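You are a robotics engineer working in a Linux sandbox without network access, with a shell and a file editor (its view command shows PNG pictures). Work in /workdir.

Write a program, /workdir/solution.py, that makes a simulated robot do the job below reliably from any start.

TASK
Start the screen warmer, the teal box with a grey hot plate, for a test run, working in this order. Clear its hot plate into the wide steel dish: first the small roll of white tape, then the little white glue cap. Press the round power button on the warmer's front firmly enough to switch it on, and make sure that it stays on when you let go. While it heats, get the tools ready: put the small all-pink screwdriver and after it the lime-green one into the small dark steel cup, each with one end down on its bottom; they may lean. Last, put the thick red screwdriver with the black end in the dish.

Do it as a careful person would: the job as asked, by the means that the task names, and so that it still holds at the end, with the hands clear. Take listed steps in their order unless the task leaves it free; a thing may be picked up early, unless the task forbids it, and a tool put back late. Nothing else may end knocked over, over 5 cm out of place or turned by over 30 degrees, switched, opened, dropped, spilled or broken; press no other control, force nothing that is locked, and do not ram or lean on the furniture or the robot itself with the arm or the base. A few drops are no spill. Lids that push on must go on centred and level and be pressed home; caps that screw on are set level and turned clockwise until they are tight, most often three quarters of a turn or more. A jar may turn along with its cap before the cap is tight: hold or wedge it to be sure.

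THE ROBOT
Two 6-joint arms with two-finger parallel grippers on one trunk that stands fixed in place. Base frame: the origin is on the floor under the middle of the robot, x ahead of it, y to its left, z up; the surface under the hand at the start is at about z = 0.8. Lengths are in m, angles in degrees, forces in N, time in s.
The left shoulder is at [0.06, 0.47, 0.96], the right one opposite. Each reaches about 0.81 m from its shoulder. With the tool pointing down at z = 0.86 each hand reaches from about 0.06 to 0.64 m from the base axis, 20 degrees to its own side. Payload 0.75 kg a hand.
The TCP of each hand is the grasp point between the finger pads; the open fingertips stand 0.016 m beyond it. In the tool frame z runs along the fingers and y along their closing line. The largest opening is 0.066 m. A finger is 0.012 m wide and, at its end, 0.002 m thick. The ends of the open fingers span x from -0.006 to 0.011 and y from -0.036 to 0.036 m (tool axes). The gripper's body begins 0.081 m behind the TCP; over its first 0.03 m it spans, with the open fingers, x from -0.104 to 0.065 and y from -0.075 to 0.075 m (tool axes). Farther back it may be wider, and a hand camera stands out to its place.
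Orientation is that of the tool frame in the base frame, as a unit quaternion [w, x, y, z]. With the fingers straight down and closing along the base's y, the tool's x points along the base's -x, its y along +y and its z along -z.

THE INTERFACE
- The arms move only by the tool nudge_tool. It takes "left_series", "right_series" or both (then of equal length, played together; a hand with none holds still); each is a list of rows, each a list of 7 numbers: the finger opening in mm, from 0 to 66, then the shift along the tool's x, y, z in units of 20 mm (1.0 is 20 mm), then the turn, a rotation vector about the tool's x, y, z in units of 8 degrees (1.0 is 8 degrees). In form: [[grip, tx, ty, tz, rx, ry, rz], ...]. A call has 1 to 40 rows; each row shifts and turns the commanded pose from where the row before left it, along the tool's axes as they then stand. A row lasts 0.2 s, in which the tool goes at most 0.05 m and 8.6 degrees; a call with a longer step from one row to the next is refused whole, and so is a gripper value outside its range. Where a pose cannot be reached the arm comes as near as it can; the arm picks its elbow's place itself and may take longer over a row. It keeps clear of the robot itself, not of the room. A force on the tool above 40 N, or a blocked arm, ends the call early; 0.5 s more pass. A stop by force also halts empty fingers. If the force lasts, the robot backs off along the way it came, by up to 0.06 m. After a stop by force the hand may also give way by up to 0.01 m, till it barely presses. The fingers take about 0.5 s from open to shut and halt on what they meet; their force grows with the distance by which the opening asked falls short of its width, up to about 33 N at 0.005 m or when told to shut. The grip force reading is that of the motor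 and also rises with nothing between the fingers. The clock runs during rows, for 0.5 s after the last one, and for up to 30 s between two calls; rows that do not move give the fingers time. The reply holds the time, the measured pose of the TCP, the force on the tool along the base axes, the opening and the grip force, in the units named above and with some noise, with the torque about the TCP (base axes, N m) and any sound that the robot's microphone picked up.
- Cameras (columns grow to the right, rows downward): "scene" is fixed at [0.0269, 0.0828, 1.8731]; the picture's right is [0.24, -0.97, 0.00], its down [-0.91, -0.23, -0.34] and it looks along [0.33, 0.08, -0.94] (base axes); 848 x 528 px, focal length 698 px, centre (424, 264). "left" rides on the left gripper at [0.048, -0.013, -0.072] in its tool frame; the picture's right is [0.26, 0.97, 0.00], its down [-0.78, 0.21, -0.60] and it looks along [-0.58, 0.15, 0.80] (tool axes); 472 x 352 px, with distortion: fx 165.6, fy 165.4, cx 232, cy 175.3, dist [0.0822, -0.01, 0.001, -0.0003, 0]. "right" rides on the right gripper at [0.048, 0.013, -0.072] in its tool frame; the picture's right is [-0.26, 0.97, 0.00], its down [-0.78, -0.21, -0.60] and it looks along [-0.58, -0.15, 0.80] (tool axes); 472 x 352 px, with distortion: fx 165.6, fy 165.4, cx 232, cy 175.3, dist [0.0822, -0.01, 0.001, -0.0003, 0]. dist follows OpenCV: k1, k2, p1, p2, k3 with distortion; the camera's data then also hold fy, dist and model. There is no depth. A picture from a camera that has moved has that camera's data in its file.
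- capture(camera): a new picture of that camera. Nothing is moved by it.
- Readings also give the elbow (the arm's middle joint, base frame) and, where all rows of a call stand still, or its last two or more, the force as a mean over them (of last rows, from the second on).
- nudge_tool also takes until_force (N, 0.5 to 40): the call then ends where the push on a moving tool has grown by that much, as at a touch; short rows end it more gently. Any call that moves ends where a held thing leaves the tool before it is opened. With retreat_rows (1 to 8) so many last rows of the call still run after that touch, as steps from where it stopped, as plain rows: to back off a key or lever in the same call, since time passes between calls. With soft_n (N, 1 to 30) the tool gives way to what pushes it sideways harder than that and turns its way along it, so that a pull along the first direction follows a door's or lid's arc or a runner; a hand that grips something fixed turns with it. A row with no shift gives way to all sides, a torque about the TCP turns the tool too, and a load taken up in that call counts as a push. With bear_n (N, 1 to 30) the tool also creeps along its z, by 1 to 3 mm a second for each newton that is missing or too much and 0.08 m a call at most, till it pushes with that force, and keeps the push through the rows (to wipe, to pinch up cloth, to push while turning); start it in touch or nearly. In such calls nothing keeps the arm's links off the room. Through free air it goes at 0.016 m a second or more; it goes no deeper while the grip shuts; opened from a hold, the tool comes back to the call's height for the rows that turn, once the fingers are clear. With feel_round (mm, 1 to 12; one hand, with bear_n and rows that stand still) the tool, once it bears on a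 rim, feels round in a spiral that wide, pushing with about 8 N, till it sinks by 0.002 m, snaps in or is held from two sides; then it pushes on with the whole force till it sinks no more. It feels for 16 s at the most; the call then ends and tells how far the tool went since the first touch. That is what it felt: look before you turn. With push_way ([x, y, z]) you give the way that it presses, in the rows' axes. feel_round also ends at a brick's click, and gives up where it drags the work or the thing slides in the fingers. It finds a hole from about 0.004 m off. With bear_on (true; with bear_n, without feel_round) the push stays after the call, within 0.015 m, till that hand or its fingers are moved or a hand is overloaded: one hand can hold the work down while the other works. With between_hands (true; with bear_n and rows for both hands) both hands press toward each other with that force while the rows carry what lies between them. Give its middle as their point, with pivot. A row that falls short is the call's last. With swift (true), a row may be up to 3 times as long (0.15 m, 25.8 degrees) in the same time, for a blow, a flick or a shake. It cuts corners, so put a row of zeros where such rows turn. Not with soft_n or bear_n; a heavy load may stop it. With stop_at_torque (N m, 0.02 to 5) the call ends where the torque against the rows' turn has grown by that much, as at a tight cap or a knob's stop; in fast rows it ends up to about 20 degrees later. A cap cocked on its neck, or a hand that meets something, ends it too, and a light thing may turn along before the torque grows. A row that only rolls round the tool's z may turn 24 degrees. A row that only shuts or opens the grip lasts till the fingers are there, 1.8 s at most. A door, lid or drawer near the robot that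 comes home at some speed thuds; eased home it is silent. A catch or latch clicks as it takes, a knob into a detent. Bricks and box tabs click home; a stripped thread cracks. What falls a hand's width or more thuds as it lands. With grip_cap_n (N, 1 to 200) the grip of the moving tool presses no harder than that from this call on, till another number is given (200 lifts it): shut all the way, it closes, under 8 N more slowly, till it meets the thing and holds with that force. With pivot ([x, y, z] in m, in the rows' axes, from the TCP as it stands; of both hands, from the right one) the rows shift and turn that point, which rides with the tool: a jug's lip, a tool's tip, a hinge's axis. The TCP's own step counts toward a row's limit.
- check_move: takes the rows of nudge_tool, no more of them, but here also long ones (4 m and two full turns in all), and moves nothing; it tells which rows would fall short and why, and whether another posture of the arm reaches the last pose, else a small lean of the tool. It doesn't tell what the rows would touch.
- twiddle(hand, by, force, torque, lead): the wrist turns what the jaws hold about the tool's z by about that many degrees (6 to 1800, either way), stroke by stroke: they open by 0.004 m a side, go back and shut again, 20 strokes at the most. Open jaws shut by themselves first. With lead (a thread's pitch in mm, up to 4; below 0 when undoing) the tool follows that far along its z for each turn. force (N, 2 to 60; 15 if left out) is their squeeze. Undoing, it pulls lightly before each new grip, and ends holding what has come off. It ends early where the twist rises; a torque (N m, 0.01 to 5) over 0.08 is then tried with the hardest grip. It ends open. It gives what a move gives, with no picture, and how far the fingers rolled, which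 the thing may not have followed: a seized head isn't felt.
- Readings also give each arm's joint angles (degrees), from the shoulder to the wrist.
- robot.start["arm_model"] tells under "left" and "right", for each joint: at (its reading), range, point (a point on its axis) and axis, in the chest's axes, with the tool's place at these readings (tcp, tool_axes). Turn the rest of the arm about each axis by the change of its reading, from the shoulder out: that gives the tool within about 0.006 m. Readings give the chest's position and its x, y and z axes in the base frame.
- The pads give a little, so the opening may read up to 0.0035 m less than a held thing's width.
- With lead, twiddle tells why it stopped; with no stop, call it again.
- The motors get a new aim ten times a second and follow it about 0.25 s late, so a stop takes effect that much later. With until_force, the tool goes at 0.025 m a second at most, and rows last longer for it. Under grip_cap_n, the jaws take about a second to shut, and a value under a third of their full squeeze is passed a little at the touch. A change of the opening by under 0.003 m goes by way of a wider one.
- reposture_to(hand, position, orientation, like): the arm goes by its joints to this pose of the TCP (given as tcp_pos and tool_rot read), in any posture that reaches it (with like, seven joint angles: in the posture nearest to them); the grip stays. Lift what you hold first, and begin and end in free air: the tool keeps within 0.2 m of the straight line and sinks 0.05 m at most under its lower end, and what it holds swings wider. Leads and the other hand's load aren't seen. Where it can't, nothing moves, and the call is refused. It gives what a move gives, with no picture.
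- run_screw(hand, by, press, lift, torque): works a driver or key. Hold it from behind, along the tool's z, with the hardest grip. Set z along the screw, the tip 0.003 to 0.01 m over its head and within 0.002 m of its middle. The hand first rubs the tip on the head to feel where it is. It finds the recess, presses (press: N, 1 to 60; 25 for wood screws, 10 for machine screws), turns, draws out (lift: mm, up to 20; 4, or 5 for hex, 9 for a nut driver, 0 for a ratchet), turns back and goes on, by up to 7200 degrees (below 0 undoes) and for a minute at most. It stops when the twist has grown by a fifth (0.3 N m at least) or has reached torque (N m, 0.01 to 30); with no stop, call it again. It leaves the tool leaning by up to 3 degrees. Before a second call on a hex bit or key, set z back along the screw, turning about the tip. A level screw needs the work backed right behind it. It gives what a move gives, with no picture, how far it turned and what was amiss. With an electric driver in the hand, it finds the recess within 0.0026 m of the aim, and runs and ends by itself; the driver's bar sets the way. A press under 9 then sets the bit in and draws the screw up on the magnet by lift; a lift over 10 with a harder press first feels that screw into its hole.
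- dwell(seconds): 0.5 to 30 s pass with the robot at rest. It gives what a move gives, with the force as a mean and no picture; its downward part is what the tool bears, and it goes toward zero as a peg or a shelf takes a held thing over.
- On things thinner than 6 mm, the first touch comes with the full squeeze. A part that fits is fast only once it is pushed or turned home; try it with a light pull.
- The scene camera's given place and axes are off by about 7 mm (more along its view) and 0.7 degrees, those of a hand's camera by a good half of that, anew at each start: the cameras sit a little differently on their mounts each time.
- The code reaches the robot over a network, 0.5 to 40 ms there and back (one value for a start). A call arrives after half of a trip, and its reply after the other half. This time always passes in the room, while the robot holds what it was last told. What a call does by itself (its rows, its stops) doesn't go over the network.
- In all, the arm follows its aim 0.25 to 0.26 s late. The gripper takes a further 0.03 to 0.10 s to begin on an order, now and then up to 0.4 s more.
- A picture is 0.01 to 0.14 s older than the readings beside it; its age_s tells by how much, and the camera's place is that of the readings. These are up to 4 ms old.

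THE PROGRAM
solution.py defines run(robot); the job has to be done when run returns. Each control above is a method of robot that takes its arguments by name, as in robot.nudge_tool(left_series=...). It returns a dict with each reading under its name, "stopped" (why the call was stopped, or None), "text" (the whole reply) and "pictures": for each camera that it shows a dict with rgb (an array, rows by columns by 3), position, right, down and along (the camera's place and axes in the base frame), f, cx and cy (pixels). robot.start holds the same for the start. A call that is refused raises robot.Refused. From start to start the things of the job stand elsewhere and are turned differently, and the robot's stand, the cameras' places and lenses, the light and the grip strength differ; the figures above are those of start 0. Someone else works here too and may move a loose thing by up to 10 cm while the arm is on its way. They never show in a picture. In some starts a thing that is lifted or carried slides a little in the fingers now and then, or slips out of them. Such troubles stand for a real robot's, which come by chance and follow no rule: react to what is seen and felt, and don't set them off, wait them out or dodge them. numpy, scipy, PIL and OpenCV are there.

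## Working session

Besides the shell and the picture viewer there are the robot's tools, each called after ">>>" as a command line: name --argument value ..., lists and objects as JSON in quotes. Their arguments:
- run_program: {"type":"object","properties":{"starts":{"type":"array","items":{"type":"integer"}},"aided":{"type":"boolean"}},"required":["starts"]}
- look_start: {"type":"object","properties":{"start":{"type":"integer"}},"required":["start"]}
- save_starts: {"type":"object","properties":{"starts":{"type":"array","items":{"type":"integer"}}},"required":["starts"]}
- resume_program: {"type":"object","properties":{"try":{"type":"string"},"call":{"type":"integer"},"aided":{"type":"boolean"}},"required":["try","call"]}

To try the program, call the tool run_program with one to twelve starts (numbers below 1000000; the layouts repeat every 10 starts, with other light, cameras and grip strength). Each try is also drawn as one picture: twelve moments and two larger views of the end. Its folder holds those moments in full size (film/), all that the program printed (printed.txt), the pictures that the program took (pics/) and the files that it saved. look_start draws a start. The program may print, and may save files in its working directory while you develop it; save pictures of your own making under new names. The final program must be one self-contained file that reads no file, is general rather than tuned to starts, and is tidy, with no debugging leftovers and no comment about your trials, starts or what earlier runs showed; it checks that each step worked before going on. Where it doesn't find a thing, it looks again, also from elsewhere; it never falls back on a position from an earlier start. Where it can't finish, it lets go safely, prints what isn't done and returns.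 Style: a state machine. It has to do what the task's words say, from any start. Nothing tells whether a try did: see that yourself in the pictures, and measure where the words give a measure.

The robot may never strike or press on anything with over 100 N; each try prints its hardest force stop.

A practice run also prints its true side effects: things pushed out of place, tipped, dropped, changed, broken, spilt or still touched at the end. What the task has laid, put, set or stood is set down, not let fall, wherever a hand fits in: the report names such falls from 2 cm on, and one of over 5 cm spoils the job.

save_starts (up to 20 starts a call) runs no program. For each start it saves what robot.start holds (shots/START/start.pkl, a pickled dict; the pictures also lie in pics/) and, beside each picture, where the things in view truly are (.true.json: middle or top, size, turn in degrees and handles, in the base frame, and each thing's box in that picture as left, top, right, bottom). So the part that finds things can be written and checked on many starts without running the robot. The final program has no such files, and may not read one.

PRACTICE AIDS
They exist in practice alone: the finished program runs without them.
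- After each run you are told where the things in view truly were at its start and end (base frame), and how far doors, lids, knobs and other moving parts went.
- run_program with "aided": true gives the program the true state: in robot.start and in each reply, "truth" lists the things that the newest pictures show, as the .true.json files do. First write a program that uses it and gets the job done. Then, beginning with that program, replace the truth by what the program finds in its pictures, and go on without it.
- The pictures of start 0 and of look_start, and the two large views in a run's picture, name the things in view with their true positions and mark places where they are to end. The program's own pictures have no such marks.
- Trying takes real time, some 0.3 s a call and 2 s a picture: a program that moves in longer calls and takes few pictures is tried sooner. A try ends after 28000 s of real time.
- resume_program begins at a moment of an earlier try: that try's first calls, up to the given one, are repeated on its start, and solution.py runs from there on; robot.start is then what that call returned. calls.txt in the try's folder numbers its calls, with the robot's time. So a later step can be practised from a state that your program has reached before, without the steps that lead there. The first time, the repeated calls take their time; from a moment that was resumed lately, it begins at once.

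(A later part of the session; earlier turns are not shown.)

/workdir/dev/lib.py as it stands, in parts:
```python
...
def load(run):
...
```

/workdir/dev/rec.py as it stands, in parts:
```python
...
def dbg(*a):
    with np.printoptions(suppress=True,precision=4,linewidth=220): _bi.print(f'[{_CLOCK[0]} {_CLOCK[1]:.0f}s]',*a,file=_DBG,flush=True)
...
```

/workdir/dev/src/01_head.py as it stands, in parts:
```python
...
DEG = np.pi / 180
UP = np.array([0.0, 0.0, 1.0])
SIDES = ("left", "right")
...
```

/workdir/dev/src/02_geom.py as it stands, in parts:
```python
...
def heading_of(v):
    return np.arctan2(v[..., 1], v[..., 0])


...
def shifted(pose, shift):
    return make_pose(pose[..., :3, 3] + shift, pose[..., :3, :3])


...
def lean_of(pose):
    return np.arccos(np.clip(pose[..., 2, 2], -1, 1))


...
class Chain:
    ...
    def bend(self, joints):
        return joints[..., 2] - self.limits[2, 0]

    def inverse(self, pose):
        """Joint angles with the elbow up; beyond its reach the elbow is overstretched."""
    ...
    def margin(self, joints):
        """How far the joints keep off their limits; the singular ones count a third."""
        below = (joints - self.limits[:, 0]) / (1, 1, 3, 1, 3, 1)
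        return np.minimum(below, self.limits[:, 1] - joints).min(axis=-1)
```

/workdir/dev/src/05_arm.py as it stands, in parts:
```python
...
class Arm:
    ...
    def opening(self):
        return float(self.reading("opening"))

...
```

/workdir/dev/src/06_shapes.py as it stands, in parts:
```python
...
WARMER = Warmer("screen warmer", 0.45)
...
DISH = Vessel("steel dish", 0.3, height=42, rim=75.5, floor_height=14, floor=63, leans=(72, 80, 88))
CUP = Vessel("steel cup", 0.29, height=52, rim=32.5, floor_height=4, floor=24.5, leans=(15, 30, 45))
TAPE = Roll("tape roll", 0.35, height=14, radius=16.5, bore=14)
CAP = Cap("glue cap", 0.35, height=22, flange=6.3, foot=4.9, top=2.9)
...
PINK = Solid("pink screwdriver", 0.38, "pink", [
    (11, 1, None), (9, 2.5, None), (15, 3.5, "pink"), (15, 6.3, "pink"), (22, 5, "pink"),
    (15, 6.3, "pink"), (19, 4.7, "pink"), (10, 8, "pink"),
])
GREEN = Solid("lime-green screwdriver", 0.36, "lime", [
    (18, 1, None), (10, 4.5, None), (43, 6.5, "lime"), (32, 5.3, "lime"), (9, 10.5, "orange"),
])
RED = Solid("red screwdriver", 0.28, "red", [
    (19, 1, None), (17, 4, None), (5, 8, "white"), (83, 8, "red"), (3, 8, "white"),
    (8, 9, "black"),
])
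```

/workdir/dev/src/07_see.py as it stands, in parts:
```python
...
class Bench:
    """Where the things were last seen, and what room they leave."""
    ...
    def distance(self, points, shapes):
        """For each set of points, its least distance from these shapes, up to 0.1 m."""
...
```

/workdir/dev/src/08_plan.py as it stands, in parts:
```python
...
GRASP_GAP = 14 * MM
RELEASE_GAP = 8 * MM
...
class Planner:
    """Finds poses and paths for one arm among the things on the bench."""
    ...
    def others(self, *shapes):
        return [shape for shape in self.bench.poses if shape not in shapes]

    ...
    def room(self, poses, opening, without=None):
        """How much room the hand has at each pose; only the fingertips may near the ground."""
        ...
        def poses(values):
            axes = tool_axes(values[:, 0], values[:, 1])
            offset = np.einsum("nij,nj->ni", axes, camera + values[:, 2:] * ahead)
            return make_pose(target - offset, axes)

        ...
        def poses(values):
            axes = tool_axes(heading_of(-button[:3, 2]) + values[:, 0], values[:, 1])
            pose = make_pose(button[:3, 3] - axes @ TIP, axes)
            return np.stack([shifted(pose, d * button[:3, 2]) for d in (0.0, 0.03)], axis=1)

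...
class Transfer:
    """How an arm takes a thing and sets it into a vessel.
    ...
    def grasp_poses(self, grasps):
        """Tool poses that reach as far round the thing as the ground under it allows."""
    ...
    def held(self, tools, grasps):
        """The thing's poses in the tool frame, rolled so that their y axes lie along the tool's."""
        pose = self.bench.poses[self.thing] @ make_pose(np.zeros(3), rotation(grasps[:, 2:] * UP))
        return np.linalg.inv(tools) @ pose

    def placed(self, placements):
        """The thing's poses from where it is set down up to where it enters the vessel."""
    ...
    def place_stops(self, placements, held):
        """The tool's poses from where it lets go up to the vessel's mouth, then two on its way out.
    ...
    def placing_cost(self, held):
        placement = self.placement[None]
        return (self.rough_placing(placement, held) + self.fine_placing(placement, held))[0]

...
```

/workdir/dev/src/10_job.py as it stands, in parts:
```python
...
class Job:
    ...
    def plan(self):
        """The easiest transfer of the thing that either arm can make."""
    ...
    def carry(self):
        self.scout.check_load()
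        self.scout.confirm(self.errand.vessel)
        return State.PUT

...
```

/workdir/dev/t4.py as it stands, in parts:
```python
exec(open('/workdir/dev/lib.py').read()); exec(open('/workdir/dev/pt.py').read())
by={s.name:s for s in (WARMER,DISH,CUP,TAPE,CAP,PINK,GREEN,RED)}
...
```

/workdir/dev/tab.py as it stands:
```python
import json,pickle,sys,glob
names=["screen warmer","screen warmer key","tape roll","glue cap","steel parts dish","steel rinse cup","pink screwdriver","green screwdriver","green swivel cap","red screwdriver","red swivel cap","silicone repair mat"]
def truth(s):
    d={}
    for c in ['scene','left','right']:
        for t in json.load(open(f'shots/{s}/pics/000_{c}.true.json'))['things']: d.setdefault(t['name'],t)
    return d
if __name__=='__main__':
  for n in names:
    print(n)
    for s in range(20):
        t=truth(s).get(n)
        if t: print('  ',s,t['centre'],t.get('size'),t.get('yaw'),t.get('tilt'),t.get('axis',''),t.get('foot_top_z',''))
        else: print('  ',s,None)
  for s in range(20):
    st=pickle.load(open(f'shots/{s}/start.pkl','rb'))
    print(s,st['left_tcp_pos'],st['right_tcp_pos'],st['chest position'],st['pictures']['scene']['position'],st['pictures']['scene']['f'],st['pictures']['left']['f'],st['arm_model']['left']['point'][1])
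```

```bash
cd /workdir && cat dev/pt.py dev/truth.py dev/inhand.py dev/mont.py; ls runs/013_start6 runs/013_start6/film
```

```text
import tab
def rod(sh,c,s,h,slope=0):
    A=axis_axes((h+180)*DEG,(90-slope)*DEG); return make_pose(np.array(c)+A[:,2]*(sh.length/2-s*MM),A)
def nominal(st):
    I=np.eye(3); cup=tab.truth(st%10)['steel rinse cup']['centre']
    return {WARMER:make_pose((0.39,0.65,0.842),rotation(np.pi*UP)),DISH:make_pose((0.595,-0.019,0.821),I),CUP:make_pose(cup,I),TAPE:make_pose((0.425,0.58,0.891),I),CAP:make_pose((0.355,0.58,0.895),I),
      PINK:rod(PINK,(0.498,-0.232,0.806),50,-97,1),GREEN:rod(GREEN,(0.383,0.239,0.807),51,36,3.2),RED:rod(RED,(0.499,0.164,0.808),62,-14,1),BUTTON:make_pose((0.309,0.57,0.837),axis_axes(np.pi,np.pi/2))}
def overlay(v,sh,P,n=236,r=None,gamma=0.8,col=(0,255,0)):
    p=P[:3,3]; u=v.project(p); r=r or max(sh.radius,sh.length/2)*1.4+0.008; k=r/v.pixel_size(p)
    M=np.array([[2*k/n,0,u[0]-k],[0,2*k/n,u[1]-k]])
    im=cv2.warpAffine(shown(v,gamma),M,(n,n),flags=cv2.INTER_CUBIC|cv2.WARP_INVERSE_MAP)
    cam=(v.position-p)@P[:3,:3]
    if sh.round:
        S=rotation(heading_of(cam)*UP); P=make_pose(p,P[:3,:3]@S); cam=cam@S
    m=sh.marks['edge']; f=np.maximum(*(np.sum(m[:,j]*(cam-m[:,0]),1) for j in(2,3)))>0
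    for q in (v.project(carry(P,m[f,0]))-M[:,2])/M[0,0]:
        if 0<=q[0]<n-1 and 0<=q[1]<n-1: im[int(q[1]):int(q[1])+2,int(q[0]):int(q[0])+2]=col
    return im
exec(open('/workdir/dev/lib.py').read())
d=pickle.load(open(glob.glob(f'/workdir/runs/{sys.argv[1]}*/log.pkl')[0],'rb')); pat=sys.argv[2].split(','); a,b=map(int,sys.argv[3:5]); last={}
for i,(n,k,r) in enumerate(d['calls']):
    if a<=i+1<=b:
        for t in r.get('truth',[]):
            if any(p in t['name'] for p in pat):
                s=(t['centre'],t.get('tilt'),t.get('yaw'),t.get('foot_top_z'),t.get('now'))
                if last.get(t['name'])!=s: print(i+1,t['name'][:12],*s)
                last[t['name']]=s
exec(open('/workdir/dev/lib.py').read())
d,vs,rig=load(sys.argv[1]); name=sys.argv[2]; side=sys.argv[3]; a,b=map(int,sys.argv[4:6])
for i,(n,k,r) in enumerate(d['calls']):
    if 'truth' in r and a<=i+1<=b and n=='nudge_tool':
        rig.readings=r; P=rig.arms[side].pose
        for t in r['truth']:
            if name in t['name']:
                c=np.array(t['centre']); print(i+1,'tcp',P[:3,3],'tilt',round(180-lean_of(P)/DEG),'true',c,'in hand',((c-P[:3,3])@P[:3,:3]*1e3).round(1),'tilt',t['tilt'],'yaw',t['yaw'],t['foot_top_z'],'open',round(rig.arms[side].opening*1e3,1),[x['centre'][:2] for x in r['truth'] if len(sys.argv)>6 and sys.argv[6] in x['name']])
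import cv2,numpy as np,pickle,sys
def mont(ims,cols,scale=1.0,labels=None):
    ims=[cv2.resize(i,None,fx=scale,fy=scale,interpolation=cv2.INTER_CUBIC if scale>1 else cv2.INTER_AREA) for i in ims]
    h=max(i.shape[0] for i in ims); w=max(i.shape[1] for i in ims)
    rows=(len(ims)+cols-1)//cols; M=np.zeros((rows*h,cols*w,3),np.uint8)
    for k,i in enumerate(ims):
        if i.ndim==2: i=np.dstack([i]*3)
        i=np.ascontiguousarray(i)
        if labels: cv2.putText(i,str(labels[k]),(3,14),0,0.5,(255,255,0),1,cv2.LINE_AA)
        M[k//cols*h:k//cols*h+i.shape[0],k%cols*w:k%cols*w+i.shape[1]]=i
    return M
def wr(name,rgb): cv2.imwrite(f'/workdir/view/{name}.png',rgb[...,::-1] if rgb.ndim==3 else rgb)
runs/013_start6:
calls.txt
dbg.txt
film
film.png
log.pkl
pics
printed.txt
solution.py

runs/013_start6/film:
00_0s.png
01_38s.png
02_121s.png
03_173s.png
04_215s.png
05_261s.png
06_376s.png
07_440s.png
08_496s.png
09_561s.png
10_642s.png
11_704s.png
```

```bash
cd /workdir && cat > dev/replay.py <<'E'
exec(open('/workdir/dev/lib.py').read())
exec(open('/workdir/dev/pt.py').read())
SH={s.name:s for s in (WARMER,DISH,CUP,TAPE,CAP,PINK,GREEN,RED)}
def bench_at(d,vs,last_view):
    B=Bench(); B.first_view=vs[0]; B.table=0.8
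    for name,pose,q,idx in d['stash']:
        if idx and max(idx)>last_view: break
        if name in SH and pose is not None and (q>=SH[name].least_merit or q==-1): B.poses[SH[name]]=pose
    return B
def report(T):
    P=T.planner; tools,depth=T.grasp_poses(T.grasp[None]); held=T.held(tools,T.grasp[None]); st=T.place_stops(T.placement[None],held)[0]
    def o(p): return f'tilt {180-lean_of(p)/DEG:.0f} zhead {heading_of(p[:3,2])/DEG:.0f} xhead {heading_of(-p[:3,0])/DEG:.0f} yslope {np.arcsin(p[2,1])/DEG:.0f} m {P.chain.margin(P.chain.inverse(p))/DEG:.0f} bend {P.chain.bend(P.chain.inverse(p))/DEG:.0f}'
    print('   grasp s',round((T.grasp[0]+T.thing.length/2)*1e3),'ang',round(T.grasp[1]/DEG),'depth',(depth*1e3).round(1),o(tools[0]),'room',(P.room(tools,T.opening(GRASP_GAP),T.thing)*1e3).round())
    print('   place',(T.placement*[1e3,1e3,57.3,57.3,57.3]).round(),o(st[0]),'room',(P.room(st,T.opening(RELEASE_GAP),T.thing)*1e3).round(),'m',round((P.chain.margin(P.chain.inverse(st))/DEG).min()),end='')
    pl=T.placed(T.placement[None])[0,0]; sk=carry(pl,T.thing.skin)
    print('   wall',round(T.bench.distance(sk,[T.vessel])*1e3),'others',round(T.bench.distance(sk,P.others(T.thing,T.vessel))*1e3),'placing',T.placing_cost(held[0]).round(2))
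    return pl
E
cat > /tmp/a.py <<'E'
exec(open('/workdir/dev/replay.py').read())
d,vs,rig=load('013_start6'); B=bench_at(d,vs,68); rig.readings=vs[68].readings
for s,p in B.poses.items(): print(s.name,p[:3,3],p[:3,2])
print(rig.calibration.values[:12]/DEG)
for z in (0,0.002,0.004):
    B2=copy.deepcopy(B) if False else B
    B.poses[GREEN]=shifted(B.poses[GREEN],(0.002 if z else 0)*UP)
    for side in SIDES:
      T=Transfer(Planner(rig.arms[side],B),GREEN,CUP,0); print(z,side,T.plan()); report(T)
E
python3 /tmp/a.py; python3 dev/truth.py 013_start6 'green,cup,pink' 0 200 | tail
```

```text
screen warmer [0.39   0.6535 0.8428] [-0. -0.  1.]
steel dish [ 0.5994 -0.0152  0.822 ] [0. 0. 1.]
steel cup [0.3411 0.0883 0.8236] [0. 0. 1.]
pink screwdriver [0.3581 0.0911 0.844 ] [0.6289 0.2206 0.7455]
lime-green screwdriver [0.3798 0.2342 0.8033] [-0.8023 -0.5961  0.0326]
red screwdriver [0.4957 0.1686 0.8077] [-0.9747  0.2229  0.0172]
tape roll [0.5957 0.0026 0.8212] [0. 0. 1.]
glue cap [0.6312 0.0108 0.8262] [0. 0. 1.]
[ 0.3565  0.1904 -0.4482 -2.4637  0.3635  2.147  -0.1257 -0.1685 -0.375  -0.1854  0.2791  0.1831]
0 left 4.212876652875572
   grasp s 72 ang 53 depth [7.] tilt 35 zhead 37 xhead -143 yslope 0 m 18 bend 102 room [-3.]
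   place [-15.   7.  35.  23. -13.] tilt 31 zhead 15 xhead 26 yslope -5 m 19 bend 87 room [ 9. 18. 28. 49. 31. 54.] m 19   wall 5 others 6 placing 0.62
0 right 10.547059740939801
   grasp s 91 ang 52 depth [-1.7] tilt 45 zhead 71 xhead -164 yslope -30 m 5 bend 29 room [-3.]
   place [-17.   2.  56.  14.  -2.] tilt 38 zhead 54 xhead 55 yslope -0 m 12 bend 60 room [34. 42. 55. 96. 57. 75.] m 12   wall 6 others 6 placing 0.74
0.002 left 1.5197821801162863
   grasp s 77 ang 52 depth [7.3] tilt 37 zhead 37 xhead -143 yslope -0 m 18 bend 102 room [3.]
   place [-17.   2.  48.  24.   8.] tilt 28 zhead 62 xhead 54 yslope 3 m 22 bend 65 room [13. 21. 28. 48. 28. 46.] m 18   wall 6 others 7 placing 0.59
0.002 right 9.582049163284287
   grasp s 91 ang 52 depth [-1.7] tilt 46 zhead 70 xhead -164 yslope -30 m 5 bend 29 room [-2.]
   place [-16.   0.  65.  17. -11.] tilt 36 zhead 49 xhead 56 yslope -3 m 14 bend 55 room [35. 42. 55. 96. 57. 75.] m 14   wall 6 others 6 placing 0.75
0.004 left 0.6347001295570176
   grasp s 73 ang 62 depth [6.9] tilt 26 zhead 37 xhead -143 yslope -0 m 16 bend 102 room [9.]
   place [-15.   7.  33.  22.  -8.] tilt 40 zhead 23 xhead 29 yslope -3 m 22 bend 85 room [ 9. 18. 28. 48. 31. 52.] m 22   wall 6 others 5 placing 0.62
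0.004 right 9.584756531912534
   grasp s 90 ang 51 depth [-2.] tilt 46 zhead 70 xhead -165 yslope -31 m 6 bend 30 room [-2.]
   place [ -7.   7. 102.  10.  -1.] tilt 41 zhead 101 xhead 101 yslope -0 m 16 bend 53 room [35. 43. 58. 96. 45. 59.] m 15   wall 6 others 6 placing 0.89
177 pink screwdr [0.353, 0.095, 0.867] 142 14.0 [0.823, 0.91] None
177 pink swivel  [0.386, 0.103, 0.91] None None None 0.6
178 pink screwdr [0.351, 0.096, 0.866] 142 14.0 [0.822, 0.91] None
178 pink swivel  [0.384, 0.104, 0.91] None None None 0.6
179 pink screwdr [0.348, 0.097, 0.852] 143 15.0 [0.808, 0.896] None
179 pink swivel  [0.381, 0.104, 0.896] None None None 0.6
180 pink screwdr [0.347, 0.096, 0.851] 142 15.0 [0.807, 0.895] None
180 pink swivel  [0.38, 0.104, 0.895] None None None 0.6
181 pink screwdr [0.349, 0.09, 0.843] 139 74.0 [0.799, 0.886] None
181 pink swivel  [0.384, 0.102, 0.884] None None None 0.8
```

```bash
cd /workdir && cat > /tmp/a.py <<'E'
exec(open('/workdir/dev/replay.py').read())
import re
for run in sorted(glob.glob('/workdir/runs/0[01][0389]_*')):
    name=run.split('/')[-1]
    if name[:3] in('003',): continue
    L=open(run+'/dbg.txt').read()
    d=pickle.load(open(run+'/log.pkl','rb'))
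    out=[]
    for nm in (PINK.name,GREEN.name,RED.name):
        z=[(round(p[2,3]*1e3-800,1),len(i)) for n,p,q,i in d['stash'] if n==nm and p is not None and q>0.3 and p[2,3]<0.815]
        out.append(nm[:4]+str([float(a) for a,b in z][1:5]))
    print(name,re.findall(r'table (\S+) (\S+)',L)[0][0][:6],*out)
E
python3 /tmp/a.py
```

```text
008_start0 0.7981 pink[] lime[] red []
008_start1 0.8008 pink[7.4, 7.4, 7.4, 6.9] lime[7.4, 7.4, 7.4, 9.0] red [10.1, 10.1, 10.1]
009_start0 0.7976 pink[5.8, 4.8, 4.8, 4.8] lime[5.3, 2.5, 2.5, 2.5] red [5.8, 6.1, 6.1, 6.1]
009_start1 0.7998 pink[7.7, 6.0, 6.0, 6.0] lime[9.3, 6.5, 6.5, 6.5] red [8.5, 8.5, 8.5, 8.5]
009_start2 0.7998 pink[7.5, 6.3, 6.3, 6.3] lime[8.9, 8.0, 8.0, 8.0] red [8.8, 9.2, 9.2, 9.2]
010_start2 0.8004 pink[8.0, 6.7, 6.7, 6.7] lime[9.6, 9.5, 9.2, 9.2] red [8.7, 10.0, 9.7, 9.7]
010_start3 0.8003 pink[8.0, 7.9, 7.8, 7.8] lime[8.9, 7.3, 6.7, 6.7] red [8.6, 8.9, 8.8, 8.8]
010_start4 0.7998 pink[7.9, 7.6, 7.7, 7.7] lime[8.6, 6.5, 6.3, 6.3] red [7.8, 9.1, 7.7, 7.7]
010_start5 0.8009 pink[8.7, 8.1, 8.0, 8.0] lime[9.2, 6.1, 5.6, 5.6] red [9.5, 8.9, 8.7, 8.7]
013_start13 0.8003 pink[9.1, 6.9, 7.0, 7.0] lime[8.2, 5.9, 4.9, 4.9] red [8.5, 7.9, 7.9, 7.9]
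013_start6 0.8002 pink[8.7, 7.6, 7.6, 7.6] lime[6.9, 3.3, 3.0, 3.2] red [7.7]
013_start7 0.7997 pink[7.2, 7.0, 6.9, 6.9] lime[9.0, 7.5, 7.1, 7.1] red [8.5, 9.2, 9.2, 9.2]
013_start8 0.7996 pink[7.6, 7.4, 7.2, 7.2] lime[7.2, 6.1, 5.2, 5.2] red [8.1, 7.9, 7.7, 7.7]
013_start9 0.7970 pink[5.2, 4.2, 4.0, 4.0] lime[6.0, 3.4, 3.1, 3.1] red [5.0, 4.1, 3.8, 3.8]
```

```bash
cd /workdir && for r in runs/009* runs/010* runs/013*; do echo $r; grep -h SETBACK $r/dbg.txt | cut -c1-120 | uniq -f2 | head -5; done; cat runs/013_start8/calls.txt | head -5
```

```text
runs/009_start0
[161 388s] SETBACK the warmer did not stay on
[331 788s] SETBACK the steel cup is not to be seen
runs/009_start1
[237 555s] SETBACK the pink screwdriver is not seen resting in the steel cup
[276 639s] SETBACK there is no room for the red screwdriver in the steel dish
runs/009_start2
[1 8s] SETBACK the right arm stopped in row 35 (right hand): the arm was blocked; the commanded pose is now the measured
runs/010_start2
[2 10s] SETBACK the right arm stopped in row 34 (right hand): the arm was blocked; the commanded pose is now the measure
[103 262s] SETBACK the glue cap is no longer where it was
runs/010_start3
[123 276s] SETBACK the left arm stopped in row 4 (left hand): the force on the tool passed its limit at 40 N (the readin
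[127 281s] SETBACK the left arm stopped in row 3 (left hand): the force on the tool passed its limit at 40 N (the readin
[132 287s] SETBACK the left arm stopped in row 2 (left hand): the force on the tool passed its limit at 40 N (the readin
runs/010_start4
[146 345s] SETBACK the warmer did not stay on
runs/010_start5
runs/013_start13
runs/013_start6
[197 440s] SETBACK no hand can take the lime-green screwdriver to the steel cup
runs/013_start7
runs/013_start8
[232 541s] SETBACK the lime-green screwdriver is not seen resting in the steel cup
runs/013_start9
1 4.2 s nudge_tool
2 9.1 s nudge_tool
3 9.1 s capture
4 12.2 s nudge_tool
5 12.2 s capture
```

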